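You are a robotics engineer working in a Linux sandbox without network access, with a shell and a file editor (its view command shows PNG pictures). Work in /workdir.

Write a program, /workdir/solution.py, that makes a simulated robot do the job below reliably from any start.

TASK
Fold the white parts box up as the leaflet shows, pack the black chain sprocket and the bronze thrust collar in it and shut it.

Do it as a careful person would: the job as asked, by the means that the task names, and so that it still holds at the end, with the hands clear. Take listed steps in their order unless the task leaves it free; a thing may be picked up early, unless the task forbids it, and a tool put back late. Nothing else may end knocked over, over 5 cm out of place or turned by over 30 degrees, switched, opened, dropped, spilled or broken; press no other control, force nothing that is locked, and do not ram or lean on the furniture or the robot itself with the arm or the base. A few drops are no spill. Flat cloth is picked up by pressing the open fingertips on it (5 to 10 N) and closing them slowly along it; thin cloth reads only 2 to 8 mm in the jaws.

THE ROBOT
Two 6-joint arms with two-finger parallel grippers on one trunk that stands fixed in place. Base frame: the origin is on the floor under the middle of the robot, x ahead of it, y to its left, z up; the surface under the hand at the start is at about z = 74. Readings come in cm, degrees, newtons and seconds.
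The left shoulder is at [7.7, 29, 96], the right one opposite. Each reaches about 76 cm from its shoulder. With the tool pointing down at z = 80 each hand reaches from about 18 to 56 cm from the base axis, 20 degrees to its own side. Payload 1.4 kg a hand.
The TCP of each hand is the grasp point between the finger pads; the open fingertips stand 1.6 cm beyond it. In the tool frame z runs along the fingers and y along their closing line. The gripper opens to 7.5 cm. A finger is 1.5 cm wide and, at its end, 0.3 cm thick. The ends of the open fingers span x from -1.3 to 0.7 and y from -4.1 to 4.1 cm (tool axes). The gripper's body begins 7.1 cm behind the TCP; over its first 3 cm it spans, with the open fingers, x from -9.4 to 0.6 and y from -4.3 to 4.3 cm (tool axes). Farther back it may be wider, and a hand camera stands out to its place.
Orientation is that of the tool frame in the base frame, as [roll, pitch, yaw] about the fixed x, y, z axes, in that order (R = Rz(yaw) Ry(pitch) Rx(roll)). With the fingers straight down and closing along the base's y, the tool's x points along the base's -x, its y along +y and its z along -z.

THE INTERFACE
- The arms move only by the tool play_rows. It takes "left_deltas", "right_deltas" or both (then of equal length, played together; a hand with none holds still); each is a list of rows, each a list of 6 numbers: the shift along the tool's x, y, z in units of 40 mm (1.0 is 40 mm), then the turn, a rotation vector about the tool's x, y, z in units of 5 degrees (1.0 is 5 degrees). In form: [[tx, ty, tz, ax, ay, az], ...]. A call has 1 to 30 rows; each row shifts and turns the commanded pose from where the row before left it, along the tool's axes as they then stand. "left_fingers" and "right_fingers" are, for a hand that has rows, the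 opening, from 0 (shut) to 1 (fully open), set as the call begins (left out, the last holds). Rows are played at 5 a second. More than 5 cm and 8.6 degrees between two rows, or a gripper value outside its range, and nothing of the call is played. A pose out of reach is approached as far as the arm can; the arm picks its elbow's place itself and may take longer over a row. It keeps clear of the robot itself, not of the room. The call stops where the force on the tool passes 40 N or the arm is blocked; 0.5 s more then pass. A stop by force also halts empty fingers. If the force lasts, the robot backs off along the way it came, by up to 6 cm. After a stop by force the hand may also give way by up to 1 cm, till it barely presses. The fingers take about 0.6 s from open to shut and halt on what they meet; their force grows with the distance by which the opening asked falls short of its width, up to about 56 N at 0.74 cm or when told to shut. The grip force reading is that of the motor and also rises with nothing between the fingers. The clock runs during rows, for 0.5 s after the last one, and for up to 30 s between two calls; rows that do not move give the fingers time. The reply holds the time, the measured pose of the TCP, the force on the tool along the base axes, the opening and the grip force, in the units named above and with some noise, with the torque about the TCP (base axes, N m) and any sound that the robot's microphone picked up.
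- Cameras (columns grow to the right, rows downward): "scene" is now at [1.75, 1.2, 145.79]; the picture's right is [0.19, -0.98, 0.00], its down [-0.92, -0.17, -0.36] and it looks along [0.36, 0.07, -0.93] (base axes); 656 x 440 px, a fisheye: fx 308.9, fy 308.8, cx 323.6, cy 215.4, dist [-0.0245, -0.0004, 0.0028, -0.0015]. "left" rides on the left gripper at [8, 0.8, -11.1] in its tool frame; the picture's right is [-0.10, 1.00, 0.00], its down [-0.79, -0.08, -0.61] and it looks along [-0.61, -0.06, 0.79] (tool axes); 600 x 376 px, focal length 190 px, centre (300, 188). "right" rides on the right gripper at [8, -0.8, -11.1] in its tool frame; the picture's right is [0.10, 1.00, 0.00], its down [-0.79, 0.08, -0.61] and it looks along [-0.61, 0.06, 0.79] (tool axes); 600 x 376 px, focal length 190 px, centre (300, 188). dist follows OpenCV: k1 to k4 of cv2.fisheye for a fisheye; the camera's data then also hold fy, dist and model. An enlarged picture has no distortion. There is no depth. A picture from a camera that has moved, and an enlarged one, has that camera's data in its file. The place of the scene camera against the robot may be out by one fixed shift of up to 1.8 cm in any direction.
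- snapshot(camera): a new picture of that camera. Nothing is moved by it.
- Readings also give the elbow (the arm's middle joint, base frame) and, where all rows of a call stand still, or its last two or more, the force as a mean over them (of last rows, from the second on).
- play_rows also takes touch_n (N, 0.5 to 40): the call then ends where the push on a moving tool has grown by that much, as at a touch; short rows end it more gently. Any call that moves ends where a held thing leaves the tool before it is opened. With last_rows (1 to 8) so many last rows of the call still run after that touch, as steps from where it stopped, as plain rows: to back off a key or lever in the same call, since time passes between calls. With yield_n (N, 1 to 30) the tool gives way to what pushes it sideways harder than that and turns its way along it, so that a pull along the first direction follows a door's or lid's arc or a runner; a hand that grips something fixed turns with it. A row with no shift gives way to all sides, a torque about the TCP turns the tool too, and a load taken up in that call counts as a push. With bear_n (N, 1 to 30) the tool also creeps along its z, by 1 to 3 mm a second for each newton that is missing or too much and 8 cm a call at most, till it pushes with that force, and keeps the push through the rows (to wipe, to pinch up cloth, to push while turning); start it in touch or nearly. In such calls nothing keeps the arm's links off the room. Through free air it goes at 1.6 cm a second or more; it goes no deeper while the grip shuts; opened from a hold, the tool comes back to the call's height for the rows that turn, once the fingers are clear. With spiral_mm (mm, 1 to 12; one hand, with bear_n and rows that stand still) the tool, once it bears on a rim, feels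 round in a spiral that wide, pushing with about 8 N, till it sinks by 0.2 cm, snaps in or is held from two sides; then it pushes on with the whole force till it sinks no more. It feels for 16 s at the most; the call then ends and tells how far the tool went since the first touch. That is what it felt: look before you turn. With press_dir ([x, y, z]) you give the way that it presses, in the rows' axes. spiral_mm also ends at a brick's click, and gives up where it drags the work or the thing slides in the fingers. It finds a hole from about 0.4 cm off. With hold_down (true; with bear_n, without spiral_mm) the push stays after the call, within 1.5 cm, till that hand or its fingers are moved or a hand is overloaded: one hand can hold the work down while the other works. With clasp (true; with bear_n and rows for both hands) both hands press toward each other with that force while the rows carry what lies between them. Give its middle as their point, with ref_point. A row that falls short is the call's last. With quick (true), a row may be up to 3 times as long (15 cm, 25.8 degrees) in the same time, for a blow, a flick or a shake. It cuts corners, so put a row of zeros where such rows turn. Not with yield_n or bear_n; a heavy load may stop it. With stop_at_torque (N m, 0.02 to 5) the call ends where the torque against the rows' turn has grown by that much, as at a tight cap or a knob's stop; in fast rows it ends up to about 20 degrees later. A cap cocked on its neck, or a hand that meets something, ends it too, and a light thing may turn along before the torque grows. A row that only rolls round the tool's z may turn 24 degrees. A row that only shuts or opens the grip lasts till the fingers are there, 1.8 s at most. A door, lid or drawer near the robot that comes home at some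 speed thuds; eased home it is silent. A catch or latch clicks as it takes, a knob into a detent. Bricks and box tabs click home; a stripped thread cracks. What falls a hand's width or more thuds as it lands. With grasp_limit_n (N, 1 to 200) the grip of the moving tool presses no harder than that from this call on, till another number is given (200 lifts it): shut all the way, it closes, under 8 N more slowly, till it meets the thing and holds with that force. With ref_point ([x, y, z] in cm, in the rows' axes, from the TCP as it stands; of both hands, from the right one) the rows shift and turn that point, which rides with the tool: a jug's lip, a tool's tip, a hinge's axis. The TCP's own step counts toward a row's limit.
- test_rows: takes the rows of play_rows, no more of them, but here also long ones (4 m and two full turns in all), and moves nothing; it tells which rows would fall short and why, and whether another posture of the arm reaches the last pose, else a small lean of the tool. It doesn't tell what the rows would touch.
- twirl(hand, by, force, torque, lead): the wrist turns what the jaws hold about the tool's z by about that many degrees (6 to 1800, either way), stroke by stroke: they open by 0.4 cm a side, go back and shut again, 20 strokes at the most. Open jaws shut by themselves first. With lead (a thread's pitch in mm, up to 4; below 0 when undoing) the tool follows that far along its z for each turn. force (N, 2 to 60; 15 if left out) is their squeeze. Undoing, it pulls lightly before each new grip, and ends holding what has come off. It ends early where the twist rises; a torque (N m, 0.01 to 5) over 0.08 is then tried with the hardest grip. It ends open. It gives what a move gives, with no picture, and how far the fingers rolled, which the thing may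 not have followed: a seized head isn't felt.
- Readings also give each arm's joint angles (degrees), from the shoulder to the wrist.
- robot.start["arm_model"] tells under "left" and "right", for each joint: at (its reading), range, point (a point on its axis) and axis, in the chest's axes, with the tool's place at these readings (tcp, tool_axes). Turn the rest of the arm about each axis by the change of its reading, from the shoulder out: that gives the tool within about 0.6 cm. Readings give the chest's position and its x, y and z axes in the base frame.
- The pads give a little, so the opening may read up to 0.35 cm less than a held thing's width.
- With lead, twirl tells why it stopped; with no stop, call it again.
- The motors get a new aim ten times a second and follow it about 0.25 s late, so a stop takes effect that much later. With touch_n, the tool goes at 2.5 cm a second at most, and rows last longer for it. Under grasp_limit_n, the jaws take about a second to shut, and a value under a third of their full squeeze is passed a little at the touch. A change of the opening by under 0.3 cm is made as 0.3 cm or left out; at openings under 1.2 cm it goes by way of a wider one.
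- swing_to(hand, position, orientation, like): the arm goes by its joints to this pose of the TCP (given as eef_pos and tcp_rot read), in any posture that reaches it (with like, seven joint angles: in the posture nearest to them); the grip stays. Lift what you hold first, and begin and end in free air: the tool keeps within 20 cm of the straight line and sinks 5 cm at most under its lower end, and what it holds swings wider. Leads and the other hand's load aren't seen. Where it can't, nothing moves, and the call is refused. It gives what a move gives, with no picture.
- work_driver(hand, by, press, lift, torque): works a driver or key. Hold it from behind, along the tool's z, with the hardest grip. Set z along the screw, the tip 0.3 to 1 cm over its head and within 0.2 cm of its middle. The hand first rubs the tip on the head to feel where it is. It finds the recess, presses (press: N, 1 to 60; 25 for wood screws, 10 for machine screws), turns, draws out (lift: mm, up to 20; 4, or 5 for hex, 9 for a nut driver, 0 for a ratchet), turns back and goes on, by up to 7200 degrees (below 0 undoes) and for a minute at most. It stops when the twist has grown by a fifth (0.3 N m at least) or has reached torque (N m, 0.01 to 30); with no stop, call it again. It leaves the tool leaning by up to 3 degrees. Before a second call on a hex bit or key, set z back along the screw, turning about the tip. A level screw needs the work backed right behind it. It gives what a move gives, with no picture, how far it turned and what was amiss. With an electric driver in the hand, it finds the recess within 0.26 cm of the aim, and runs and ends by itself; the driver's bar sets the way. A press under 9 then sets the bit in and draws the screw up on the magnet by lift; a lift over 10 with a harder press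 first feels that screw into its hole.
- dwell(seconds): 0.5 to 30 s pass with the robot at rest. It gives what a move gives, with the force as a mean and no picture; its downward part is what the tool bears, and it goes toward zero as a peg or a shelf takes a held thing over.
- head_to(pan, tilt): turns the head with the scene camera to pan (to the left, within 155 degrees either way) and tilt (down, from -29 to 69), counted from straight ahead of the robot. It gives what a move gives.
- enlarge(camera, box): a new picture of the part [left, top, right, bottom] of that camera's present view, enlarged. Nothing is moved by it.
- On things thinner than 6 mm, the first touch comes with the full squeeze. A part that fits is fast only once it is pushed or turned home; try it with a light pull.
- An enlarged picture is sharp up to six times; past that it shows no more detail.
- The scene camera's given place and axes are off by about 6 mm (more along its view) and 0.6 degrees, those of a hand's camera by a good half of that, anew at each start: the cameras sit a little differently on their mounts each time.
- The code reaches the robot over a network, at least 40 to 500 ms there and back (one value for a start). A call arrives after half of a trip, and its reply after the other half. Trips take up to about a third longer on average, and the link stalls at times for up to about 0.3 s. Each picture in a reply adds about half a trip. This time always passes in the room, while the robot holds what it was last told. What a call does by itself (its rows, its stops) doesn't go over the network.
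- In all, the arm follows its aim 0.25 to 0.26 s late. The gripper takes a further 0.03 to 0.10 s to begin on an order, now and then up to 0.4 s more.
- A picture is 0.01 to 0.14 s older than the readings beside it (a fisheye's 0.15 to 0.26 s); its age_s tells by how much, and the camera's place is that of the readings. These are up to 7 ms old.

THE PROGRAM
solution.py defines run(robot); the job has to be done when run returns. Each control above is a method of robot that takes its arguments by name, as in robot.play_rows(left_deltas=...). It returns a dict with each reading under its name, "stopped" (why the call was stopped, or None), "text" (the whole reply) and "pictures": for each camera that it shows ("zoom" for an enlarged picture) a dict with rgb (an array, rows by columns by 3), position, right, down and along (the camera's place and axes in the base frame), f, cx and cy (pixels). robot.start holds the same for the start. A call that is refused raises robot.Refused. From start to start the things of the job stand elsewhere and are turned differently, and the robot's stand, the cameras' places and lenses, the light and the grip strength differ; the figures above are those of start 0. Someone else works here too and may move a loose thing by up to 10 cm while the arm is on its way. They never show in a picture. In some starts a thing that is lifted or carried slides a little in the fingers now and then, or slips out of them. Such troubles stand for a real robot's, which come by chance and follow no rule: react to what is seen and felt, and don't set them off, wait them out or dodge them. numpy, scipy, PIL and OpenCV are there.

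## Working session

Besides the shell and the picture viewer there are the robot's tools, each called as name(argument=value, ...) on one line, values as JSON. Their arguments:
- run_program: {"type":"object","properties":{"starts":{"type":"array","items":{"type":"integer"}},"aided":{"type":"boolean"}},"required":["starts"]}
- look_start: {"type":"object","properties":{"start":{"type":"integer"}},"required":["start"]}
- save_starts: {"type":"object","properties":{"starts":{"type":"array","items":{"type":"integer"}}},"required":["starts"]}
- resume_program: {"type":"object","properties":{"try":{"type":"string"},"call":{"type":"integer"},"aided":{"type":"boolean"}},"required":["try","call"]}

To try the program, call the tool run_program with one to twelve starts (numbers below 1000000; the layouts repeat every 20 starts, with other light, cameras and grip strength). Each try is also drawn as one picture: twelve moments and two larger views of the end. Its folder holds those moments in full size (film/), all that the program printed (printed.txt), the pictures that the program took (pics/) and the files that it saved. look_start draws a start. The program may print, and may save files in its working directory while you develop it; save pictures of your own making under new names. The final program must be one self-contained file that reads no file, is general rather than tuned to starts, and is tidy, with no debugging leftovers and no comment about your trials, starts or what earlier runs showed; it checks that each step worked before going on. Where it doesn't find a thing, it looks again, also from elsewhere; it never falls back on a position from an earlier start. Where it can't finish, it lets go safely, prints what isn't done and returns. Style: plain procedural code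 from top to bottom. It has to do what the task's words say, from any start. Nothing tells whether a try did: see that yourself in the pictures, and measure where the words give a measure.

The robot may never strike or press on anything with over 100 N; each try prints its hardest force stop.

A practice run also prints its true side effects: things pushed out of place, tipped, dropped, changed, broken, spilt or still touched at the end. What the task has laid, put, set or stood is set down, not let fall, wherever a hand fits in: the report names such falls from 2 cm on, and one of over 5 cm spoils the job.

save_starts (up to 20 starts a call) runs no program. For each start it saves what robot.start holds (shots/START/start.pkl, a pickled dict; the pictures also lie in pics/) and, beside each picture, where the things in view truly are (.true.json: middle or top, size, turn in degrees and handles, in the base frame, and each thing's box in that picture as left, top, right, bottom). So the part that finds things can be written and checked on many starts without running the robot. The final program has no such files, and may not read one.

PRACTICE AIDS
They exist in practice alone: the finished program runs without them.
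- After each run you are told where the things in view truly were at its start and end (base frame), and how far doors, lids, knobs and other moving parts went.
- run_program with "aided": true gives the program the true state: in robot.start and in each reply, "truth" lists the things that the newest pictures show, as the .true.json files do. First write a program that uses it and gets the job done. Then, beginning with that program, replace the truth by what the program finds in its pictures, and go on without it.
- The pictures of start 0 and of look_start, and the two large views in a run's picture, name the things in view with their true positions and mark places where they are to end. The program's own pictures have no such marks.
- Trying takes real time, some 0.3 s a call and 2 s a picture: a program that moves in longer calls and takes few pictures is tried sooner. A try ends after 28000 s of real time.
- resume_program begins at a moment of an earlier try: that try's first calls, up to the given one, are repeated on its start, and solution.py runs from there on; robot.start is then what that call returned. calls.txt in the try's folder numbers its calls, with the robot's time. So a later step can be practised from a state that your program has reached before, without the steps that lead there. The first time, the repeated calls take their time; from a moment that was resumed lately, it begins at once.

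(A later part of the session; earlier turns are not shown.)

```bash
cd /workdir && cat src/h_two.py src/k_pack.py
```

```text
# ---------------------------------------------------------------- folding with one hand while the other holds the blank

def on_panel(name, point, angles):
    """A point of the flat blank and its panel's axes, in the box frame, with creases at these angles."""
    x = np.r_[0, 0, 0, S.x[3:]]
    for crease, degrees in angles.items():
        x[SLOT[crease]] = np.radians(degrees)
    turn, shift = (frames[NAMES.index(name)] for frames in panel_frames(x)[:2])
    return turn @ point + shift - [0, 0, TABLE], turn


def on_blank(v, lean):
    """Poses that press on the flat blank at v, leaning towards +v."""
    return [(np.array([0, v, 2 * HALF_CARD]) + 2 * pointing(x)[:, 0], pointing(x, lean, 90)) for x in (0, 180)]


def at_front(heading, v=-6.9, height=6.1, u=0):
    """The pose that presses on the rolled wall, with the backs of the fingers nearly level."""
    return np.array([u, v, height]), pointing(heading, 38, heading + 180)


def over(pose):
    """The pose drawn back along the fingers until they clear the walls."""
    point, R = pose
    return point - R[:, 2] * (8 - point[2]) / -R[2, 2], R


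def hold_blank(way):
    holder = other(way.arm)
    travel(holder, *over(way.hold), 0, alone=False)
    touch_down(holder, way.hold, 12)


def release_blank(way):
    move(other(way.arm), [(way.hold[0] + [0, 0, 0.5], way.hold[1])], force=[0, 0, 0], rows=2)
    move(other(way.arm), [over(way.hold)])
    park(other(way.arm))


EAR_START = 32  # closing the open fingers at this angle takes a straight ear along
EAR_END = 147
EAR_LEAST = {-1: 78, 1: 81}  # front and back; a back ear that stands out farther jams the back wall


def on_ear(work, degrees, up=0):
    """The pose with the fingers astride the ear's top edge."""
    _, s, t = work.name
    point, turn = on_panel(work.name, [s * (11.3 + up), t * 11.1, 0], {work.name: degrees, ("side", s): 82 + up})
    x, z = np.array([0, work.facing, 0]), np.array([-s, 0, 0])
    return point, turn @ np.c_[x, np.cross(z, x), z]


def ways_to_turn(ear, holds):
    """Each way to turn an ear while the other hand takes one of these holds."""
    ways = []
    for arm, facing, hold in product(S.arms.values(), (-1, 1), holds):
        way = SimpleNamespace(arm=arm, name=ear, facing=facing, hold=hold)
        held, free = [on_ear(way, x) for x in (EAR_START, 90, EAR_END)], [on_ear(way, x, 6) for x in (EAR_START, 90)]
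        way.poses, way.ready = [(arm, held + free, 3.5), (other(arm), [hold] * 3 + [over(hold)] * 2, 0)], free[0]
        ways.append(way)
    return ways


def fold_ear(ways):
    """Turns an ear in by its top edge and overbends it until it stays nearly square to its wall."""
    name, rest = ways[0].name, KEPT * EAR_END
    for _ in range(4):
        way = arrive(ways)
        arm = way.arm
        if angle(name) > EAR_LEAST[name[2]]:
            return
        start = max(angle(name), EAR_START)
        S.doubt = {name: (0, 115)}
        hold_blank(way)
        move(arm, [on_ear(way, start, up) for up in (6, 3, 0)], opening=OPEN if start < 60 else 4)
        move(arm, [on_ear(way, start)], opening=0, rows=4, grasp_limit_n=20)
        move(arm, [on_ear(way, x) for x in arc(start, EAR_END, 7.5)], turn_speed=40, rows=(EAR_END - start) // 7.5 + 27)
        move(arm, [on_ear(way, x) for x in arc(EAR_END, rest, 7.5)], turn_speed=40)
        move(arm, [on_ear(way, rest)], opening=3.5, rows=2)
        move(arm, [on_ear(way, rest, 6)])
        release_blank(way)
        expect(name, rest)
    raise Failed(f"the {name} won't stay in")


def mend_ears(_):
    """Turns the back ears in again where they have opened."""
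    for ear in (("ear", s, 1) for s in (-1, 1)):
        if angle(ear) < EAR_LEAST[1]:
            fold_ear(ways_to_turn(ear, [at_front(x) for x in (70, 90, 110)]))


# The roll (the sum of the angles of the wall top's two creases), the tool's lean, its opening and its push.
ROLL_PATH = ((45, -40, 5, 0), (70, -40, 5.6, 1.5), (95, -35, 6, 3), (115, -28, 5.8, 4), (130, -20, 5.2, 5),
             (140, -14, 4.6, 5), (150, -8, 3.6, 5))
PLATE = np.array([-8, 0, -6])  # where the gripper's base meets a wall that stands between the fingers


def rocked(way, lean, roll):
    """The tool across the front wall, tipped along it so that its base comes to lie over the wall's top."""
    return leaning(way, lean) @ spin(1, np.radians(np.interp(roll, [45, 140], [0, 24])))


def behind(way, front, roll, lean=-40, opening=0):
    """The pose with the inner fingertip behind the inner wall, or under its end while that is low."""
    lead = np.interp(roll, [0, 18, 45, 100], [0, 9, 9, 0])
    edge = on_panel("inner", [way.side * np.interp(front, [0, 70], [0, 5.6]), -19.2, -HALF_CARD],
                    {"front": front, "top": roll / 2 - lead, "inner": roll / 2 + lead})[0]
    downward = -slope(way, max(front + roll, 103 + lean))
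    point = edge + downward * min(2, (edge[2] - 0.4) / max(-downward[2], 0.01))
    return point + slope(way, lean) * (opening / 2 + 0.25 * (front + roll < 140)), rocked(way, lean, roll)


def astride(way, up=0):
    """The pose with the fingers astride the rolled wall and the gripper's base on its top."""
    return np.array([5.6 * way.side, -7.33, 2.3 + up]), rocked(way, 0, 180)


def on_ears(height):
    """The pose with the backs of the fingers across both back ears."""
    return at_front(270, 5.6, height)


def ways_to_roll():
    ways = []
    for arm, side in product(S.arms.values(), (-1, 1)):
        way = SimpleNamespace(arm=arm, heading=90 - 90 * side, out=np.array([0, -1.0, 0]), side=side)
        way.ready = np.array([0, -15, 10]), leaning(way, -15)
        poses = [way.ready, behind(way, 0, 18), behind(way, 45, 30), astride(way), astride(way, 6.5)]
        poses += [behind(way, 90, *state[:3]) for state in ROLL_PATH[::2]]
        way.poses = [(arm, poses, 3.5), (other(arm), [on_ears(9.5)] + [on_ears(5.4)] * (len(poses) - 1), 6)]
        ways.append(way)
    return ways


def hold_sides(holder):
    """Presses on both back ears and draws them together, which stands the side walls upright."""
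    travel(holder, *on_ears(9.5), OPEN, alone=False)
    look(holder)
    touch_down(holder, on_ears(6.3), 6)
    for opening, height in ((6.7, 6), (5.9, 5.7), (5.2, 5.4)):
        move(holder, [on_ears(height)], opening=opening, force=[0, 0, -12], rows=4)


def raise_front(way):
    """Gets the inner fingertip behind the inner wall and lifts the front wall by it."""
    arm, front, roll = way.arm, angle("front"), angle("top") + angle("inner")
    opening = 6 * (front > 35)
    point, R = behind(way, front, roll, opening=opening)
    move(arm, [(point + [0, -4, 5], R)], opening=opening, rows=6)
    move(arm, [(point + [0, -2.5, 0.3], R), (point, R)], speed=6)
    states = [(x, roll + (x - front) / 5) for x in arc(front, 70, 12)]
    move(arm, [behind(way, *state, opening=opening) for state in states], speed=5)
    for wider in (2.5, 5) * (not opening):
        move(arm, [behind(way, *states[-1], opening=wider)], opening=wider)


def snap_tabs(way):
    """Bears on the wall's top and pinches the wall again and again till the tabs drop in. Tells whether they did."""
    arm, (point, R) = way.arm, astride(way)
    top, S.heard = (point + R @ (PLATE - TIP), R), ""
    move(arm, [astride(way, 0.3)], opening=0, rows=8, force=[0, 0, -3], grasp_limit_n=15)
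    for push, squeeze in ((15, 20), (22, 20), (22, 30), (26, 20), (26, 45), (29, 30), (29, 45)):
        for opening in (0, 1.5):
            with suppress(Failed):
                move(arm, [top], PLATE, 1, rows=5, force=[0, 0, -push], opening=opening, grasp_limit_n=squeeze)
        if "click" in S.heard:
            break
    move(arm, [top], PLATE, rows=3, force=[0, 0, 0])
    return "click" in S.heard


def roll_over(way):
    """Raises the front wall and rolls the inner wall down over the ears until its tabs click."""
    arm, holder = way.arm, other(way.arm)
    path = [state for state in ROLL_PATH if state[0] > angle("top") + angle("inner")]
    hold_sides(holder)
    S.doubt = {"front": (0, 92), "inner": (0, 130)}
    raise_front(way)
    S.x[[SLOT["front"], SLOT["top"], SLOT["inner"]]] = np.radians([52, 35, 72])  # where they spring back to
    for roll, lean, opening, push in path:
        move(arm, [behind(way, 90, roll, lean, opening)], speed=3, rows=3, force=[0, 0, -push], opening=opening)
    home = snap_tabs(way)
    move(arm, [astride(way)], opening=3, rows=3)
    for roll, lean, opening, _ in ROLL_PATH[:1:-1] * (not home):
        move(arm, [behind(way, 90, roll, lean, opening)], opening=opening)
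    move(arm, [astride(way, 7)])
    move(holder, [on_ears(5.6)], force=[0, 0, 0], rows=2)
    move(holder, [on_ears(9.5)])
    park(holder)
    if not home:
        raise Failed("the tabs haven't clicked")


def roll_front(ways):
    """Makes the double front wall, unless it stands already: without its tabs it would lean far out."""
    way = arrive(ways)
    if angle("front") < 85:
        roll_over(way)
    for name in (("side", -1), ("side", 1), ("ear", -1, -1), ("ear", 1, -1)):
        S.x[SLOT[name]] = np.pi / 2
    S.x[[SLOT["top"], SLOT["inner"]]] = np.radians([84, 96])
    S.doubt = {("ear", s, 1): (60, 100) for s in (-1, 1)}
    expect("front", 90)


# ---------------------------------------------------------------- handling the parts

HUB_GRIP = 0.5  # the fingertips' height for taking a part by its hub, just over its flange


def grips(arm, place, goals=None):
    """The first goal that a part can be carried to, and the least leaning tool for taking it and setting it there."""
    for goal in [place] if goals is None else goals:
        points = np.array([[[*place, TABLE + height], [*goal, TABLE + height]] for height in (HUB_GRIP, 8)])
        back = [np.degrees(np.arctan2(*(arm.base[:2] - end)[::-1])) for end in (place, goal)]
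        for lean, turn in product(sorted(range(-15, 56, 5), key=abs), (0, 20, -20, 45, -45, 70, -70)):
            R = np.array([pointing(x + turn, lean, x + turn) for x in back])
            q = aims_for(arm, points, np.stack([R, R]))
            centres, radii = balls(arm, q, OPEN)
            if slack(arm, q).min() > 6 and (room_gap(centres) - radii).min() > 1.2:
                return goal, *R
    raise Failed("a part is out of reach")


def steer(arm, point, R, **options):
    """Goes to a pose and makes up for most of what the arm misses it by. Gives the point aimed at."""
    move(arm, [(point, R)], **options)
    miss = where(arm) - point
    if norm(miss) > 0.3:
        point = point - 0.6 * miss
        move(arm, [(point, R)])
    return point


def take(arm, k, R):
    """Looks at a part from near by, takes it by its hub and lifts it a little."""
    slant = R[:2, 2] / -R[2, 2]  # leaning fingers have to reach past the hub's axis
    travel(arm, *to_box(np.r_[S.parts[k], TABLE + 8], R), OPEN)
    for height in (5.5, 2.5):
        places = find_discs(picture(arm.hand), *(S.parts[k][:, None] + np.arange(-9, 9, 0.2)))
        places = [place for place in places if norm(place - S.parts[k]) < 4]
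        if not places:
            raise Failed("a part isn't where it was")
        S.parts[k] = places[0]
        point, turn = to_box(np.r_[places[0] + slant, TABLE + height], R)
        move(arm, [(point, turn)], speed=6)
    point = steer(arm, point - [0, 0, 1.55 + 0.5 * norm(slant)], turn, speed=4)
    for up in (0, 0.5, 1):
        move(arm, [(point + [0, 0, up], turn)], opening=0, rows=4, grasp_limit_n=15)
        on_hub = arm.opening < 3.5
        move(arm, [(point + [0, 0, up + 0.5 * (not on_hub)], turn)], opening=max(arm.opening + 0.7, 3.6), rows=3)
        if on_hub:
            break
    move(arm, [(point + [0, 0, up - 0.5], turn)], speed=2, force=[0, 0, -3], rows=3)
    for squeeze in (15, 50):
        move(arm, [(point + [0, 0, up - 0.5], turn)], opening=0, rows=3, grasp_limit_n=squeeze)
    arm.loaded = True
    convey(arm, [(point + [0, 0, 1.2], turn)], speed=4, force=[0, 0, 0])


def convey(arm, poses, **options):
    """Moves the part in the fingers. It may shift in them, but not leave them."""
    for pose in poses:
        try:
            move(arm, [pose], **options)
        except Failed as trouble:
            if "left the tool" not in str(trouble) or arm.opening < 2:
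                raise
            move(arm, [pose], **options)
        if arm.opening < 2:
            raise Failed("the part isn't in the fingers")


def set_down(arm, point, R):
    """Lowers the part in the fingers until it bears on what lies at this point, and lets go."""
    convey(arm, [(point + [0, 0, 2], R)], speed=6)
    point = steer(arm, point + [0, 0, 1.6], R) - [0, 0, 1.6 - HUB_GRIP]
    convey(arm, [(point, R)], speed=1.5, force=[0, 0, -4], rows=6)
    move(arm, [(point, R)], force=[0, 0, 0], opening=arm.opening + 1.2, rows=3)
    arm.loaded = False
    move(arm, [(point + [0, 0, 8.5], R)])


def put_aside():
    """Moves the parts to the right, off the blank's way and within easy reach."""
    arm, rim = S.arms["right"], blank_rims(S.x[None, POSE])[0, :, :2]
    xs, ys = np.arange(S.table_edge + 6, 52), np.arange(max(S.table_end + 6, -33), -10)
    spots = np.stack(np.meshgrid(xs, ys), -1).reshape(-1, 2)
    spots = spots[(abs(norm(spots - arm.base[:2]) - 34) < 11) & (room_gap(np.insert(spots, 2, TABLE, 1)) > 9)
                  & (norm(spots[:, None] - rim).min(1) > 6)]
    for k in np.argsort([place[1] for place in S.parts]):
        place, free = S.parts[k], spots[norm(spots - S.parts[k - 1]) > 9]
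        worth = norm(free - [33, 10]) - 0.15 * norm(free - place)
        upright = grips(arm, place)[1][2, 2] < -0.999
        if len(free) and not (upright and norm(place - [33, 10]) > worth.max() - 3):
            spot, start, end = grips(arm, place, free[np.argsort(-worth)[::4]])
            take(arm, k, start)
            convey(arm, [to_box(np.r_[S.parts[k], TABLE + 2.7], start), to_box(np.r_[spot, TABLE + 2.7], end)], speed=12)
            set_down(arm, *to_box(np.r_[spot, TABLE], end))
            S.parts[k] = spot


def ways_to_pack():
    """The two parts side by side on the floor, set in with the fingers closing across the box."""
    ways = []
    for R in map(pointing, (90, 270)):
        spots = [np.array([u, 0, 2 * HALF_CARD]) + ahead * R[:, 0] for u, ahead in ((-2.9, 0.3), (2.9, 2.4))]
        poses = [(spot + [0, 0, up], R) for spot in spots for up in (HUB_GRIP, 9)]
        ways.append(SimpleNamespace(arm=S.arms["right"], spots=spots, R=R, ready=(np.array([0, 0, 10]), R),
                                    poses=[(S.arms["right"], poses, 4.5)]))
    return ways


def parts_inside(arm):
    """Where, in the box frame, this hand's camera sees parts on the box's floor."""
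    places = find_discs(picture(arm.hand), *(S.x[:2, None] + np.arange(-10, 10, 0.2)), 0.45)
    places = [to_box(np.r_[place, TABLE], DOWN)[0] for place in places]
    return [place for place in places if abs(place).max() < 6]


def pack(ways):
    """Sets the parts into the box, one by one, until both are seen in it."""
    for _ in range(4):
        way = arrive(ways)
        arm, inside = way.arm, parts_inside(way.arm)
        if len(inside) >= 2:
            S.parts = []
            return
        if len(S.parts) != 2 - len(inside):
            find_parts(2 - len(inside))
        if not S.parts:
            raise Failed("a part isn't found")
        spot = max(way.spots, key=lambda spot: sum(norm(spot - place) for place in inside))
        R = grips(arm, S.parts[0])[1]
        take(arm, 0, R)
        convey(arm, [to_box(np.r_[S.parts[0], TABLE + 7.8], R), (spot + [0, 0, 7.5], way.R)], speed=14, turn_speed=40)
        set_down(arm, spot, way.R)
        del S.parts[0]
    raise Failed("the parts aren't seen in the box")
```

```bash
cd /workdir && cat src/l_lid.py src/m_steps.py src/n_main.py src/z_run.py
```

```text
# ---------------------------------------------------------------- shutting the lid

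LIFTED = (54, 2, 70)  # the angles of the back wall, the lid and its flap as the lid is held up
PUSH_AT = 6.2  # how far from its hinge the lid is pushed
HOVER = 150  # the lid's slope as its flap is pushed in
WATCH = (-12.5, 10.5)  # from where the other hand watches the lid
# The angles of the back wall and the lid, the tool's lean and its opening.
LID_PATH = ((40, 10, -55, 0), (60, 26, -52, 3.7), (75, 37, -46, OPEN), (92, 47, -42, OPEN), (92, 57, -43, OPEN))


def lid_slope():
    """The lid's angle to the table: 0 where it lies open, 180 where it is shut."""
    return angle("back") + angle("lid")


def lid_end():
    return on_panel("lid", [0, 27.49, 0], {})[0]


def tilted(way, point, lean):
    """A pose of the hand at the lid, which also leans towards the robot to spare its wrist."""
    return point + 1.2 * pointing(way.heading)[:, 0], leaning(way, lean) @ spin(1, -0.2 - 0.007 * abs(lean))


def by_flap(way, back, lid, flap, radius=2.6):
    """The pose with the fingers along the lid's flap."""
    point = on_panel("flap", [0, 27.49 + radius, 0], {"back": back, "lid": lid, "flap": flap})[0]
    return tilted(way, point, back + lid + flap - 90)


def under_lid(way, end, depth):
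    """The pose with the shut fingers that far in under the lid's end."""
    lean = LID_PATH[0][2]
    point, inward = end + 1.8 * slope(way, lean), slope(way, lean - 90)
    return tilted(way, point + inward * min(depth, (point[2] - 1.1) / -inward[2]), lean)


def on_lid(way, back, lid, lean, opening=OPEN):
    """The pose with the inner fingertip on the lid's outer face."""
    point = on_panel("lid", [0, 13.14 + PUSH_AT, -HALF_CARD - 0.15], {"back": back, "lid": lid})[0]
    return tilted(way, point + slope(way, lean) * opening / 2, lean)


def ways_to_shut():
    ways = []
    for arm, heading, turn in product(S.arms.values(), (0, 180), (0, 20)):
        way = SimpleNamespace(arm=arm, name="lid", heading=heading, out=np.array([0, 1.0, 0]))
        way.front = partial(at_front, 90 - turn * np.cos(np.radians(heading)), u=1.2 * np.cos(np.radians(heading)))
        way.ready = tilted(way, [0, 25, 18], 0)
        poses = [way.ready, by_flap(way, 0, 0, 56), by_flap(way, *LIFTED)]
        poses += [under_lid(way, np.array([0, 26, height]), depth) for height, depth in ((14, -2), (7, -2), (7, 6))]
        poses += [on_lid(way, *state) for state in LID_PATH[::2]] + [on_lid(way, 90, 78, -24), on_lid(way, 90, 90, -12)]
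        holder = [way.front(-8, 9)] + [way.front()] * 7 + [way.front(-5.6, 9.5), way.front(-6.4), way.front(*WATCH)]
        way.poses = [(arm, poses, 6), (other(arm), holder, 0)]
        ways.append(way)
    return ways


def lift_lid(way):
    """Lifts the lid by its flap until it stays well clear of the table."""
    arm = way.arm
    for _ in range(3):
        if lid_end()[2] > 4.2 or lid_slope() > 30:
            return
        start = np.array([angle(name) for name in ("back", "lid", "flap")])
        rest = np.array([24, 0, start[2]])
        S.doubt, S.safe_height = {"back": (0, 39), "lid": (0, 15)}, 16
        move(arm, [by_flap(way, *start, radius) for radius in (7, 2.6)], opening=4)
        move(arm, [by_flap(way, *start)], opening=0, rows=4, grasp_limit_n=30)
        move(arm, [by_flap(way, *x) for x in np.linspace(start, LIFTED, 8)], speed=10)
        move(arm, [by_flap(way, *LIFTED)], rows=HOLD_ROWS)
        move(arm, [by_flap(way, *x) for x in np.linspace(LIFTED, rest, 4)], speed=10)
        move(arm, [by_flap(way, *rest)], opening=4, rows=2)
        move(arm, [by_flap(way, *rest, 7), way.ready])
        expect("back", rest[0])
        look(arm)
    raise Failed("the lid won't stay up")


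def inner_tip(way):
    """The tip of the finger that is on the lid, in the tool frame."""
    return TIP - [0, np.sign(way.ready[1][1, 1]) * OPEN / 2, 0]


def turn_lid(way, degrees, rows=6, **options):
    """Turns the hand on the lid about the lid's hinge, to this slope."""
    arm, tip, hinge = way.arm, inner_tip(way), on_panel("lid", [0, 13.14, 0], {})[0]
    point, R = to_box(*pose_at(arm, arm.aim, tip))
    turns = spin(0, np.radians(degrees - way.slope) * np.arange(1, rows + 1) / rows)
    play(arm, aims_for(arm, *to_room(hinge + turns @ (point - hinge), turns @ R), tip), at=tip, **options)
    way.slope, S.x[SLOT["lid"]] = degrees, np.radians(degrees - angle("back"))


def watch_lid(way, **ranges):
    """Looks at the lid with the other hand's camera, these creases being in doubt. Gives its slope."""
    loosen(POSE, [0.6, 0.6, 0.02])
    if not see(picture(other(way.arm).hand), ranges):
        raise Failed("the lid isn't seen")
    return lid_slope()


def at_flap(way, degrees):
    """The pose with the other hand's fingertips on the outer face of the flap at this angle."""
    point = on_panel("flap", [0, 27.49 + 3.5, -HALF_CARD], {"flap": degrees})[0]
    return way.front(point[1] - 0.43, point[2] - 0.34)


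def swing_lid(way):
    """Pushes the back wall up and the lid over. The outer finger comes to stand behind the wall, as a stop for the box."""
    arm, holder = way.arm, other(way.arm)
    if lid_slope() < 60:
        point, R = under_lid(way, lid_end(), -2)
        move(arm, [(np.r_[point[:2], 16], R), (point, R), under_lid(way, lid_end(), 6)], opening=0)
    S.doubt, S.safe_height = {"back": (18, 90), "lid": (0, 96)}, 20
    for state in LID_PATH:
        move(arm, [on_lid(way, *state)], speed=6, opening=state[3])
    way.slope = HOVER
    S.x[[SLOT["back"], SLOT["lid"], SLOT["ear", -1, 1], SLOT["ear", 1, 1]]] = np.radians([90, state[1], 90, 90])
    move(holder, [way.front(-7.1, 6.9)], force=[0, 0, 0], rows=2)
    move(holder, [way.front(-12, 8), way.front(*WATCH)])


def push_flap(way, depth):
    """Pushes the flap in over the front wall and holds it so while both hands go down with the lid, then lets go."""
    holder = other(way.arm)
    poses = [at_flap(way, x) for x in arc(min(angle("flap"), 65) - 28, 120 + 16 * depth, 10)]
    move(holder, [way.front(WATCH[0], poses[0][0][2]), poses[0]])
    move(holder, poses[1:], speed=3)
    descent = [to_room(*way.front(depth + np.interp(height, [6, 6.7, 9], [-5.9, -5.4, -5.2]), height))
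               for height in np.linspace(poses[-1][0][2], 6, 12)]
    rows = rows_for(holder, aims_for(holder, *map(np.array, zip(*descent))))
    turn_lid(way, 162, len(rows), force=[0, 0, -1], **{holder.hand + "_deltas": rows})
    turn_lid(way, 166, 4, force=[0, 0, -3])
    move(holder, [way.front(-8, 6.6), way.front(-12, 8), way.front(*WATCH)], speed=5)
    turn_lid(way, 169, 3)
    turn_lid(way, HOVER, 10, force=[0, 0, 0])
    S.x[SLOT["back"]] = np.radians(87)


def tuck_flap(way):
    """Works the flap in behind the front wall. Once it is there, the lid no longer rises with the hand."""
    depths = [0, 0.3, 0.6]
    for _ in range(12):
        seen = watch_lid(way, lid=(45, 93), flap=(45, 96))
        if seen > 161:
            return
        way.slope = seen
        if abs(seen - HOVER) > 3:
            turn_lid(way, HOVER)
        elif depths:
            push_flap(way, depths.pop(0))
        else:
            break
    raise Failed("the flap doesn't go in")


def press_home(way):
    """Presses the lid down flush with the walls or, if it won't stay so, as far as it goes."""
    arm, tip = way.arm, inner_tip(way)
    turn_lid(way, 181, 10)
    S.x[SLOT["flap"]] = np.pi / 2
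    point, R = to_box(*pose_at(arm, arm.aim, tip))
    for press in (2.5, 12):
        move(arm, [(point, R)], tip, speed=2, force=[0, 0, -press], rows=HOLD_ROWS + 6)
        move(arm, [(point + [0, 0.3, 2.2], R)], tip, speed=2, force=[0, 0, 0], rows=10)
        if watch_lid(way, lid=(69, 96)) > 176.5:
            break
    move(arm, [(point + [0, 2, 8], R)], tip, rows=12)
    if watch_lid(way, lid=(39, 96)) < 174:
        raise Failed("the lid doesn't stay shut")
    S.doubt, S.safe_height = {}, 11


def shut_lid(ways):
    """Shuts the box; the other hand holds it down at first and then tucks the flap in."""
    way = arrive(ways)
    if lid_slope() > 174:
        return
    holder = other(way.arm)
    travel(holder, *way.front(-8, 9), 0, alone=False)
    touch_down(holder, way.front(), 12)
    loosen(POSE, [0.3, 0.3, 0.02])
    look(way.arm)
    lift_lid(way)
    swing_lid(way)
    flap = S.x[SLOT["flap"]]
    try:
        tuck_flap(way)
        press_home(way)
    except Failed:
        S.x[SLOT["flap"]] = flap
        raise


# ---------------------------------------------------------------- the job

def list_steps():
    """Each step's name, its function, the ways to do it and the angles for its flap."""
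    far = 1 if np.cos(S.x[2]) > 0 else -1
    steps = [("creasing the inner wall", fold_flap, ways_to_fold("inner", low_only=True), 15)]
    steps += [("raising a side wall", fold_flap, ways_to_fold(("side", s)), 74) for s in (far, -far)]
    steps += [("turning an ear in", fold_ear, ways_to_turn(("ear", s, t), on_blank(*hold)))
              for t, hold in ((-1, (20, 10)), (1, (-10.5, -30))) for s in (-far, far)]
    steps += [("rolling the front wall", roll_front, ways_to_roll())]
    steps += [("folding a wing", fold_flap, ways_to_fold(("wing", s)), 89) for s in (far, -far)]
    # The flap is left springy: by pressing on the front wall it keeps the lid shut.
    steps += [("folding the lid's flap", fold_flap, ways_to_fold("flap"), 50, 113)]
    steps += [("checking the back ears", mend_ears, [])]
    return steps + [("packing the parts", pack, ways_to_pack()), ("shutting the lid", shut_lid, ways_to_shut())]


def let_go():
    """Eases both hands off whatever they touch and parks them."""
    for arm in sorted(S.arms.values(), key=lambda arm: arm.force[2], reverse=True):
        if arm.loaded and arm.opening > 2:
            point, R = pose_at(arm, arm.aim)
            with suppress(Failed):
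                move(arm, [to_box(np.r_[point[:2], TABLE + HUB_GRIP], R)], touch_n=8)
        arm.loaded, (point, R) = False, pose_at(arm, arm.aim)
        if point[2] < TABLE + S.safe_height - 0.5:
            with suppress(Failed):
                move(arm, [to_box(point, R)], opening=arm.opening + 2.5, force=[0, 0, 0], rows=3)
                move(arm, [to_box(point - R[:, 2] * min(4, TABLE + S.safe_height - point[2]), R)])
            with suppress(Failed):
                rise(arm, S.safe_height + 1)
        with suppress(Failed):
            park(arm)
        swing(arm, parked(arm, 0))


def attempt(step, *arguments):
    """Does a step; where it goes wrong, lets go, finds everything anew and tries again."""
    for tries_left in reversed(range(6)):
        try:
            return step(*arguments)
        except Failed as trouble:
            if not tries_left:
                raise
            print(f"{trouble}; trying again")
            let_go()
            with suppress(Failed):
                find_box(12, 30)
            find_parts(len(S.parts))


def run(robot):
    to_do = ["folding the box", "packing the parts", "shutting the lid"]
    try:
        get_ready(robot)
        for arm in S.arms.values():
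            attempt(calibrate, arm)
        attempt(put_aside)
        steps = list_steps()
        for k, (_, step, *arguments) in enumerate(steps):
            to_do = [name for name, *_ in steps[k:]]
            S.next_steps = [ways for _, _, ways, *_ in steps[k + 1:] if ways]
            attempt(step, *arguments)
        print("The box is folded, packed and shut.")
    except (Failed, robot.Refused) as trouble:
        print(f"Stopped, because {trouble}. Not done: {', '.join(to_do)}.")
    with suppress(Failed, robot.Refused):
        let_go()
```

run_program(starts=[20,22,28,29,33,35,18,19,30,21,24,26], aided=true)

```text
start 20: the program ran to its end; ended at 1026 s after 527 calls; force stops 0; side effects: none; picture: runs/082_start20/film.png
truly, at the start (base frame, cm): white parts box middle [39.0, 14.9, 74.1], turned 6.0 degrees; black chain sprocket middle [40.5, -20.7, 74.8], turned -58.0 degrees; white parts box inside top [39.0, 15.1, 74.3], turned 6.0 degrees; bronze thrust collar middle [61.5, -8.5, 74.8], turned -108.0 degrees; white parts box inner wall middle [40.9, -1.6, 74.1], turned to -0.0 degrees (shut 90.0, open 0.0); white parts box left front ear middle [29.8, 3.6, 74.1], turned to -0.0 degrees (shut 90.0, open 0.0); white parts box left side middle [28.7, 13.7, 74.1], turned to -0.0 degrees (shut 90.0, open 0.0); white parts box wall top middle [40.5, 1.5, 74.1], turned to -0.0 degrees (shut 90.0, open 0.0); white parts box left back ear middle [27.6, 23.9, 74.1], turned to 0.0 degrees (shut 90.0, open 0.0); white parts box front wall middle [40.2, 4.5, 74.1], turned to -0.0 degrees (shut 90.0, open 0.0); white parts box back wall middle [37.9, 25.3, 74.1], turned to -0.0 degrees (shut 90.0, open 0.0); white parts box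 left lid wing middle [27.5, 34.4, 74.1], turned to 0.0 degrees (shut 90.0, open 0.0); white parts box lid middle [36.8, 35.1, 74.1], turned to 0.0 degrees (shut 90.0, open 0.0); white parts box right front ear middle [50.5, 5.9, 74.1], turned to -0.0 degrees (shut 90.0, open 0.0); white parts box right side middle [49.4, 16.1, 74.1], turned to -0.0 degrees (shut 90.0, open 0.0); white parts box right back ear middle [48.2, 26.3, 74.1], turned to 0.0 degrees (shut 90.0, open 0.0)
truly, at the end (base frame, cm): white parts box middle [37.4, 2.3, 74.1], turned -4.0 degrees; black chain sprocket middle [35.0, 1.8, 75.1], turned -32.0 degrees; white parts box inside top [37.5, 2.5, 74.3], turned -4.0 degrees; bronze thrust collar middle [40.5, -0.7, 75.1], turned -41.0 degrees; white parts box left back ear middle [33.3, 10.0, 76.9], turned to 89.5 degrees (shut 90.0, open 0.0); white parts box back wall middle [38.0, 10.1, 76.9], turned to 87.8 degrees (shut 90.0, open 0.0); white parts box wall top middle [36.9, -5.0, 79.7], turned to 87.9 degrees (shut 90.0, open 0.0); white parts box right back ear middle [42.7, 9.3, 76.9], turned to 89.5 degrees (shut 90.0, open 0.0); white parts box front wall middle [36.9, -5.3, 76.9], turned to 89.5 degrees (shut 90.0, open 0.0); white parts box left lid wing middle [30.3, 3.3, 77.2], turned to 90.9 degrees (shut 90.0, open 0.0); white parts box inner wall middle [36.9, -4.6, 77.0], turned to 91.3 degrees (shut 90.0, open 0.0); white parts box lid middle [37.5, 3.0, 79.4], turned to 94.5 degrees (shut 90.0, open 0.0); white parts box left side middle [29.8, 2.9, 76.9], turned to 90.0 degrees (shut 90.0, open 0.0); white parts box lid flap middle [37.0, -4.2, 76.8], turned to 85.3 degrees (shut 90.0, open 0.0); white parts box right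 lid wing middle [44.7, 2.3, 77.2], turned to 90.2 degrees (shut 90.0, open 0.0)
truly, parts that move: white parts box inner wall turns from 90 (shut) to 0 (open) degrees: -0 at the start, -0 to 124.8 on the way, 91.3 at the end; white parts box left front ear turns from 90 (shut) to 0 (open) degrees: -0 at the start, -0 to 145.9 on the way, 89.6 at the end; white parts box left side turns from 90 (shut) to 0 (open) degrees: -0 at the start, -0 to 129.4 on the way, 90 at the end; white parts box wall top turns from 90 (shut) to 0 (open) degrees: -0 at the start, -0.3 to 89.3 on the way, 87.9 at the end; white parts box left back ear turns from 90 (shut) to 0 (open) degrees: 0 at the start, 0 to 146.1 on the way, 89.5 at the end; white parts box front wall turns from 90 (shut) to 0 (open) degrees: -0 at the start, -0.1 to 90.5 on the way, 89.5 at the end; white parts box back wall turns from 90 (shut) to 0 (open) degrees: -0 at the start, -1.7 to 90.5 on the way, 87.8 at the end; white parts box left lid wing turns from 90 (shut) to 0 (open) degrees: 0 at the start, 0 to 156.8 on the way, 90.9 at the end
the part isn't in the fingers; trying again
1026 #527 end front=90 top=88 inner=91 back=88 lid=94 flap=85 s-=90 w-=91 e-+=90 w+=90 e++=90 B[37.4, 2.3, 74.1],-4,0
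real 1166

start 22: the program ran to its end; ended at 1312 s after 660 calls; force stops 0; side effects: none; picture: runs/082_start22/film.png
truly, at the start (base frame, cm): white parts box middle [40.1, 18.2, 74.1], turned 12.0 degrees; black chain sprocket middle [61.0, -10.1, 74.8], turned -148.0 degrees; white parts box inside top [40.0, 18.3, 74.3], turned 12.0 degrees; bronze thrust collar middle [41.4, -17.6, 74.8], turned 171.0 degrees; white parts box lid flap middle [33.9, 47.3, 74.1], turned to 0.0 degrees (shut 90.0, open 0.0); white parts box left lid wing middle [26.7, 36.4, 74.1], turned to 0.0 degrees (shut 90.0, open 0.0); white parts box lid middle [35.9, 38.1, 74.1], turned to 0.0 degrees (shut 90.0, open 0.0); white parts box right lid wing middle [44.9, 40.3, 74.1], turned to 0.0 degrees (shut 90.0, open 0.0); white parts box left front ear middle [32.0, 6.0, 74.1], turned to -0.0 degrees (shut 90.0, open 0.0); white parts box inner wall middle [43.5, 2.0, 74.1], turned to -0.0 degrees (shut 90.0, open 0.0); white parts box left back ear middle [27.8, 26.1, 74.1], turned to 0.0 degrees (shut 90.0, open 0.0); white parts box back wall middle [37.9, 28.4, 74.1], turned to -0.0 degrees (shut 90.0, open 0.0); white parts box wall top middle [42.9, 4.9, 74.1], turned to -0.0 degrees (shut 90.0, open 0.0); white parts box front wall middle [42.2, 8.0, 74.1], turned to -0.0 degrees (shut 90.0, open 0.0); white parts box right back ear middle [48.1, 30.4, 74.1], turned to 0.0 degrees (shut 90.0, open 0.0); white parts box left side middle [29.9, 16.0, 74.1], turned to -0.0 degrees (shut 90.0, open 0.0)
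truly, at the end (base frame, cm): white parts box middle [40.3, -0.3, 74.1], turned 4.0 degrees; black chain sprocket middle [37.6, -0.9, 75.1], turned -73.0 degrees; white parts box inside top [40.3, -0.1, 74.3], turned 4.0 degrees; bronze thrust collar middle [43.3, -2.9, 75.1], turned -95.0 degrees; white parts box lid flap middle [39.4, 11.0, 93.8], turned to 60.8 degrees (shut 90.0, open 0.0); white parts box lid middle [39.4, 11.9, 85.4], turned to 34.2 degrees (shut 90.0, open 0.0); white parts box left lid wing middle [32.5, 9.3, 86.0], turned to 94.8 degrees (shut 90.0, open 0.0); white parts box right lid wing middle [46.6, 10.4, 86.0], turned to 93.6 degrees (shut 90.0, open 0.0); white parts box wall top middle [40.9, -7.6, 79.7], turned to 81.2 degrees (shut 90.0, open 0.0); white parts box back wall middle [39.6, 9.2, 76.2], turned to 48.3 degrees (shut 90.0, open 0.0); white parts box left back ear middle [35.0, 6.8, 76.9], turned to 86.6 degrees (shut 90.0, open 0.0); white parts box front wall middle [40.9, -8.0, 76.9], turned to 89.6 degrees (shut 90.0, open 0.0); white parts box inner wall middle [40.8, -7.3, 77.0], turned to 98.0 degrees (shut 90.0, open 0.0); white parts box right back ear middle [44.5, 7.6, 77.0], turned to 86.1 degrees (shut 90.0, open 0.0); white parts box left side middle [32.7, -0.9, 76.9], turned to 89.4 degrees (shut 90.0, open 0.0)
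truly, parts that move: white parts box lid flap turns from 90 (shut) to 0 (open) degrees: 0 at the start, 0 to 108.3 on the way, 60.8 at the end; white parts box left lid wing turns from 90 (shut) to 0 (open) degrees: 0 at the start, 0 to 159.8 on the way, 94.8 at the end; white parts box lid turns from 90 (shut) to 0 (open) degrees: 0 at the start, -0.3 to 62.8 on the way, 34.2 at the end; white parts box right lid wing turns from 90 (shut) to 0 (open) degrees: 0 at the start, 0 to 160.2 on the way, 93.6 at the end; white parts box left front ear turns from 90 (shut) to 0 (open) degrees: -0 at the start, -0.2 to 146.3 on the way, 89.6 at the end; white parts box inner wall turns from 90 (shut) to 0 (open) degrees: -0 at the start, -0 to 122 on the way, 98 at the end; white parts box left back ear turns from 90 (shut) to 0 (open) degrees: 0 at the start, -0.2 to 145.6 on the way, 86.6 at the end; white parts box back wall turns from 90 (shut) to 0 (open) degrees: -0 at the start, -3 to 90.5 on the way, 48.3 at the end
a part isn't where it was; trying again
the lid isn't seen; trying again
the lid isn't seen; trying again
the lid isn't seen; trying again
the lid isn't seen; trying again
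the lid isn't seen; trying again
FAILED the lid isn't seen
1312 #660 end front=90 top=81 inner=98 back=48 lid=34 flap=61 s-=89 w-=95 e-+=87 w+=94 B[40.3, -0.3, 74.1],4,0
real 1598

start 28: the program ran to its end; ended at 786 s after 463 calls; force stops 0; side effects: none; picture: runs/082_start28/film.png
truly, at the start (base frame, cm): white parts box middle [30.0, 4.0, 74.1], turned 19.0 degrees; black chain sprocket middle [55.1, -3.4, 74.8], turned -4.0 degrees; white parts box inside top [29.9, 4.1, 74.3], turned 19.0 degrees; bronze thrust collar middle [24.6, -20.1, 74.8], turned 82.0 degrees; white parts box inner wall middle [35.4, -11.7, 74.1], turned to -0.0 degrees (shut 90.0, open 0.0); white parts box wall top middle [34.4, -8.8, 74.1], turned to -0.0 degrees (shut 90.0, open 0.0); white parts box front wall middle [33.4, -5.9, 74.1], turned to -0.0 degrees (shut 90.0, open 0.0); white parts box left front ear middle [23.5, -9.1, 74.1], turned to -0.0 degrees (shut 90.0, open 0.0); white parts box back wall middle [26.6, 13.8, 74.1], turned to -0.0 degrees (shut 90.0, open 0.0); white parts box right front ear middle [43.1, -2.4, 74.1], turned to -0.0 degrees (shut 90.0, open 0.0); white parts box left side middle [20.1, 0.6, 74.1], turned to -0.0 degrees (shut 90.0, open 0.0); white parts box left back ear middle [16.8, 10.3, 74.1], turned to 0.0 degrees (shut 90.0, open 0.0); white parts box right side middle [39.8, 7.3, 74.1], turned to -0.0 degrees (shut 90.0, open 0.0); white parts box right back ear middle [36.5, 17.0, 74.1], turned to 0.0 degrees (shut 90.0, open 0.0); white parts box lid middle [23.4, 23.2, 74.1], turned to -0.0 degrees (shut 90.0, open 0.0); white parts box left lid wing middle [14.5, 20.5, 74.1], turned to 0.0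 degrees (shut 90.0, open 0.0)
truly, at the end (base frame, cm): white parts box middle [39.0, 5.7, 74.2], turned 27.0 degrees; black chain sprocket middle [50.1, -26.3, 74.8], turned -28.0 degrees; white parts box inside top [38.9, 5.9, 74.3], turned 27.0 degrees; bronze thrust collar middle [29.6, -33.2, 74.8], turned 47.0 degrees; white parts box lid flap middle [25.5, 32.3, 74.1], turned to 0.0 degrees (shut 90.0, open 0.0); white parts box lid middle [29.8, 23.8, 74.1], turned to -0.0 degrees (shut 90.0, open 0.0); white parts box right lid wing middle [38.0, 28.3, 74.2], turned to 0.0 degrees (shut 90.0, open 0.0); white parts box left lid wing middle [21.3, 19.9, 74.2], turned to 0.0 degrees (shut 90.0, open 0.0); white parts box back wall middle [34.3, 15.0, 74.1], turned to -0.0 degrees (shut 90.0, open 0.0); white parts box right back ear middle [43.6, 19.6, 74.2], turned to 0.0 degrees (shut 90.0, open 0.0); white parts box left back ear middle [25.1, 10.2, 74.2], turned to 0.0 degrees (shut 90.0, open 0.0); box leaflet middle [60.8, 28.9, 87.3], turned -82.0 degrees; white parts box left front ear middle [34.3, -8.1, 74.2], turned to 0.0 degrees (shut 90.0, open 0.0); white parts box inner wall middle [46.4, -8.9, 75.1], turned to 21.4 degrees (shut 90.0, open 0.0); white parts box right side middle [48.3, 10.4, 74.2], turned to 0.1 degrees (shut 90.0, open 0.0); white parts box wall top middle [45.1, -6.4, 74.2], turned to -0.2 degrees (shut 90.0, open 0.0)
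truly, parts that move: white parts box inner wall turns from 90 (shut) to 0 (open) degrees: -0 at the start, -0 to 44.2 on the way, 21.4 at the end; white parts box wall top turns from 90 (shut) to 0 (open) degrees: -0 at the start, -0.2 to 2.2 on the way, -0.2 at the end; white parts box front wall turns from 90 (shut) to 0 (open) degrees: -0 at the start, -0.1 to 0.1 on the way, 0 at the end; white parts box left front ear turns from 90 (shut) to 0 (open) degrees: -0 at the start, -0 to -0 on the way, 0 at the end; white parts box back wall turns from 90 (shut) to 0 (open) degrees: -0 at the start, -0 to -0 on the way, -0 at the end; white parts box right front ear turns from 90 (shut) to 0 (open) degrees: -0 at the start, -0 to -0 on the way, 0 at the end; white parts box left side turns from 90 (shut) to 0 (open) degrees: -0 at the start, -0 to -0 on the way, 0 at the end; white parts box left back ear turns from 90 (shut) to 0 (open) degrees: 0 at the start, 0 to 0 on the way, 0 at the end
the box can't be brought within reach; trying again
the box can't be brought within reach; trying again
the box can't be brought within reach; trying again
the box can't be brought within reach; trying again
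the box can't be brought within reach; trying again
FAILED the box can't be brought within reach
786 #463 end inner=21 B[39.0, 5.7, 74.2],27,0
real 702

start 29: the program ran to its end; ended at 1052 s after 546 calls; force stops 1, the hardest at 40 N; side effects: none; picture: runs/082_start29/film.png
truly, at the start (base frame, cm): white parts box middle [32.4, 17.6, 74.1], turned 30.0 degrees; black chain sprocket middle [61.4, -4.3, 74.8], turned 59.0 degrees; white parts box inside top [32.4, 17.7, 74.3], turned 30.0 degrees; bronze thrust collar middle [49.8, -3.9, 74.8], turned 116.0 degrees; white parts box right side middle [41.4, 22.8, 74.1], turned to -0.0 degrees (shut 90.0, open 0.0); white parts box back wall middle [27.2, 26.5, 74.1], turned to -0.0 degrees (shut 90.0, open 0.0); white parts box front wall middle [37.7, 8.6, 74.1], turned to -0.0 degrees (shut 90.0, open 0.0); white parts box right back ear middle [36.2, 31.7, 74.1], turned to 0.0 degrees (shut 90.0, open 0.0); white parts box right front ear middle [46.6, 14.0, 74.1], turned to -0.0 degrees (shut 90.0, open 0.0); white parts box left side middle [23.5, 12.3, 74.1], turned to -0.0 degrees (shut 90.0, open 0.0); white parts box wall top middle [39.3, 5.9, 74.1], turned to -0.0 degrees (shut 90.0, open 0.0); white parts box left back ear middle [18.3, 21.1, 74.1], turned to 0.0 degrees (shut 90.0, open 0.0); white parts box inner wall middle [40.8, 3.3, 74.1], turned to -0.0 degrees (shut 90.0, open 0.0); white parts box left front ear middle [28.7, 3.4, 74.1], turned to -0.0 degrees (shut 90.0, open 0.0); white parts box lid middle [22.2, 35.1, 74.1], turned to -0.0 degrees (shut 90.0, open 0.0); white parts box right lid wing middle [30.0, 40.1, 74.1], turned to 0.0 degrees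 (shut 90.0, open 0.0)
truly, at the end (base frame, cm): white parts box middle [38.6, 5.1, 74.1], turned -4.0 degrees; black chain sprocket middle [36.0, 4.4, 75.1], turned 76.0 degrees; white parts box inside top [38.6, 5.3, 74.3], turned -4.0 degrees; bronze thrust collar middle [41.0, 2.0, 75.1], turned 168.0 degrees; white parts box left back ear middle [34.4, 12.7, 76.9], turned to 89.5 degrees (shut 90.0, open 0.0); white parts box back wall middle [39.1, 12.9, 76.9], turned to 87.8 degrees (shut 90.0, open 0.0); white parts box right back ear middle [43.8, 12.1, 76.9], turned to 89.5 degrees (shut 90.0, open 0.0); white parts box left lid wing middle [31.4, 6.0, 77.3], turned to 88.5 degrees (shut 90.0, open 0.0); white parts box left side middle [31.0, 5.6, 76.9], turned to 89.9 degrees (shut 90.0, open 0.0); white parts box lid middle [38.6, 5.8, 79.4], turned to 94.0 degrees (shut 90.0, open 0.0); white parts box wall top middle [38.1, -2.2, 79.7], turned to 79.4 degrees (shut 90.0, open 0.0); white parts box front wall middle [38.1, -2.6, 76.9], turned to 89.6 degrees (shut 90.0, open 0.0); white parts box inner wall middle [38.1, -1.9, 77.1], turned to 99.7 degrees (shut 90.0, open 0.0); white parts box right lid wing middle [45.7, 5.1, 77.3], turned to 93.9 degrees (shut 90.0, open 0.0); white parts box lid flap middle [38.2, -1.4, 76.9], turned to 85.8 degrees (shut 90.0, open 0.0); white parts box right side middle [46.3, 4.6, 76.9], turned to 89.5 degrees (shut 90.0, open 0.0)
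truly, parts that move: white parts box right side turns from 90 (shut) to 0 (open) degrees: -0 at the start, -0 to 135 on the way, 89.5 at the end; white parts box back wall turns from 90 (shut) to 0 (open) degrees: -0 at the start, -1.4 to 90.5 on the way, 87.8 at the end; white parts box front wall turns from 90 (shut) to 0 (open) degrees: -0 at the start, -0.1 to 90.5 on the way, 89.6 at the end; white parts box right back ear turns from 90 (shut) to 0 (open) degrees: 0 at the start, -1.4 to 147.2 on the way, 89.5 at the end; white parts box right front ear turns from 90 (shut) to 0 (open) degrees: -0 at the start, -1.4 to 146.7 on the way, 89.6 at the end; white parts box left side turns from 90 (shut) to 0 (open) degrees: -0 at the start, -0 to 134.1 on the way, 89.9 at the end; white parts box wall top turns from 90 (shut) to 0 (open) degrees: -0 at the start, -0.4 to 79.7 on the way, 79.4 at the end; white parts box left back ear turns from 90 (shut) to 0 (open) degrees: 0 at the start, -0.3 to 146.1 on the way, 89.5 at the end
the right hand stopped short: stopped in row 1 (right hand): the force on the tool passed its limit at 40 N (the readings are from after the stop); the commanded pose is now the measured one; trying again
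a pose is out of the right arm's reach; trying again
1052 #546 end front=90 top=79 inner=100 back=88 lid=94 flap=86 s-=90 w-=88 e-+=90 s+=90 w+=94 e++=90 B[38.6, 5.1, 74.1],-4,0
real 1217

start 33: the program ran to its end; ended at 1149 s after 596 calls; force stops 2, the hardest at 40 N; side effects: none; picture: runs/082_start33/film.png
truly, at the start (base frame, cm): white parts box middle [39.6, 19.6, 74.1], turned -4.0 degrees; black chain sprocket middle [48.2, -5.5, 74.8], turned -56.0 degrees; white parts box inside top [39.7, 19.8, 74.3], turned -4.0 degrees; bronze thrust collar middle [44.9, -15.3, 74.8], turned 146.0 degrees; white parts box left back ear middle [30.0, 30.6, 74.1], turned to 0.0 degrees (shut 90.0, open 0.0); white parts box left side middle [29.3, 20.3, 74.1], turned to -0.0 degrees (shut 90.0, open 0.0); white parts box back wall middle [40.4, 30.0, 74.1], turned to -0.0 degrees (shut 90.0, open 0.0); white parts box left lid wing middle [31.8, 40.8, 74.1], turned to 0.0 degrees (shut 90.0, open 0.0); white parts box lid middle [41.1, 39.9, 74.1], turned to 0.0 degrees (shut 90.0, open 0.0); white parts box left front ear middle [28.6, 10.1, 74.1], turned to -0.0 degrees (shut 90.0, open 0.0); white parts box right back ear middle [50.7, 29.1, 74.1], turned to 0.0 degrees (shut 90.0, open 0.0); white parts box front wall middle [38.9, 9.2, 74.1], turned to -0.0 degrees (shut 90.0, open 0.0); white parts box right side middle [50.0, 18.9, 74.1], turned to -0.0 degrees (shut 90.0, open 0.0); white parts box inner wall middle [38.5, 3.1, 74.1], turned to -0.0 degrees (shut 90.0, open 0.0); white parts box wall top middle [38.7, 6.1, 74.1], turned to -0.0 degrees (shut 90.0, open 0.0); white parts box right lid wing middle [50.4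, 39.5, 74.1], turned to 0.0 degrees (shut 90.0, open 0.0)
truly, at the end (base frame, cm): white parts box middle [41.0, 1.4, 74.1], turned -1.0 degrees; black chain sprocket middle [38.0, 0.5, 75.1], turned 0.0 degrees; white parts box inside top [41.0, 1.6, 74.3], turned -1.0 degrees; bronze thrust collar middle [43.5, -1.5, 75.1], turned 169.0 degrees; white parts box left back ear middle [36.4, 8.9, 76.9], turned to 89.5 degrees (shut 90.0, open 0.0); white parts box back wall middle [41.1, 9.2, 76.9], turned to 87.7 degrees (shut 90.0, open 0.0); white parts box wall top middle [40.9, -5.9, 79.7], turned to 82.7 degrees (shut 90.0, open 0.0); white parts box front wall middle [40.9, -6.2, 76.9], turned to 89.5 degrees (shut 90.0, open 0.0); white parts box right back ear middle [45.9, 8.7, 76.9], turned to 89.5 degrees (shut 90.0, open 0.0); white parts box inner wall middle [40.9, -5.5, 77.0], turned to 96.5 degrees (shut 90.0, open 0.0); white parts box lid flap middle [40.9, -5.1, 77.2], turned to 86.9 degrees (shut 90.0, open 0.0); white parts box left lid wing middle [33.8, 2.0, 77.5], turned to 90.3 degrees (shut 90.0, open 0.0); white parts box left side middle [33.3, 1.6, 76.9], turned to 89.5 degrees (shut 90.0, open 0.0); white parts box lid middle [41.0, 2.1, 79.6], turned to 92.9 degrees (shut 90.0, open 0.0)
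truly, parts that move: white parts box left back ear turns from 90 (shut) to 0 (open) degrees: 0 at the start, 0 to 145.9 on the way, 89.5 at the end; white parts box left side turns from 90 (shut) to 0 (open) degrees: -0 at the start, -0 to 130.5 on the way, 89.5 at the end; white parts box back wall turns from 90 (shut) to 0 (open) degrees: -0 at the start, -1.3 to 90.5 on the way, 87.7 at the end; white parts box left lid wing turns from 90 (shut) to 0 (open) degrees: 0 at the start, 0 to 153.3 on the way, 90.3 at the end; white parts box lid turns from 90 (shut) to 0 (open) degrees: 0 at the start, -0.3 to 92.9 on the way, 92.9 at the end; white parts box left front ear turns from 90 (shut) to 0 (open) degrees: -0 at the start, -0 to 146.3 on the way, 89.6 at the end; white parts box right back ear turns from 90 (shut) to 0 (open) degrees: 0 at the start, -4.3 to 146.9 on the way, 89.5 at the end; white parts box front wall turns from 90 (shut) to 0 (open) degrees: -0 at the start, -0.1 to 90.5 on the way, 89.5 at the end
the left hand stopped short: stopped in row 9 (left hand): the force on the tool passed its limit at 40 N (the readings are from after the stop); the commanded pose is now the measured one; trying again
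1149 #596 end front=90 top=83 inner=96 back=88 lid=93 flap=87 s-=90 w-=90 e-+=90 e++=90 B[41.0, 1.4, 74.1],-1,0
real 1311

start 35: the program ran to its end; ended at 1305 s after 558 calls; force stops 2, the hardest at 40 N; side effects: none; picture: runs/082_start35/film.png
truly, at the start (base frame, cm): white parts box middle [31.9, 14.1, 74.1], turned 25.0 degrees; black chain sprocket middle [29.7, -11.8, 74.8], turned -180.0 degrees; white parts box inside top [31.8, 14.2, 74.3], turned 25.0 degrees; bronze thrust collar middle [47.4, -9.5, 74.8], turned 122.0 degrees; white parts box right side middle [41.4, 18.4, 74.1], turned to -0.0 degrees (shut 90.0, open 0.0); white parts box back wall middle [27.6, 23.5, 74.1], turned to -0.0 degrees (shut 90.0, open 0.0); white parts box right back ear middle [37.1, 27.7, 74.1], turned to 0.0 degrees (shut 90.0, open 0.0); white parts box front wall middle [36.2, 4.6, 74.1], turned to -0.0 degrees (shut 90.0, open 0.0); white parts box right front ear middle [45.6, 9.1, 74.1], turned to -0.0 degrees (shut 90.0, open 0.0); white parts box left side middle [22.4, 9.7, 74.1], turned to -0.0 degrees (shut 90.0, open 0.0); white parts box wall top middle [37.5, 1.8, 74.1], turned to -0.0 degrees (shut 90.0, open 0.0); white parts box left back ear middle [18.2, 19.1, 74.1], turned to 0.0 degrees (shut 90.0, open 0.0); white parts box lid middle [23.4, 32.5, 74.1], turned to -0.0 degrees (shut 90.0, open 0.0); white parts box right lid wing middle [31.8, 36.7, 74.1], turned to 0.0 degrees (shut 90.0, open 0.0); white parts box inner wall middle [38.8, -1.0, 74.1], turned to -0.0 degrees (shut 90.0, open 0.0); white parts box left front ear middle [26.7, 0.4, 74.1], turned to -0.0 degrees (shut 90.0, open 0.0)
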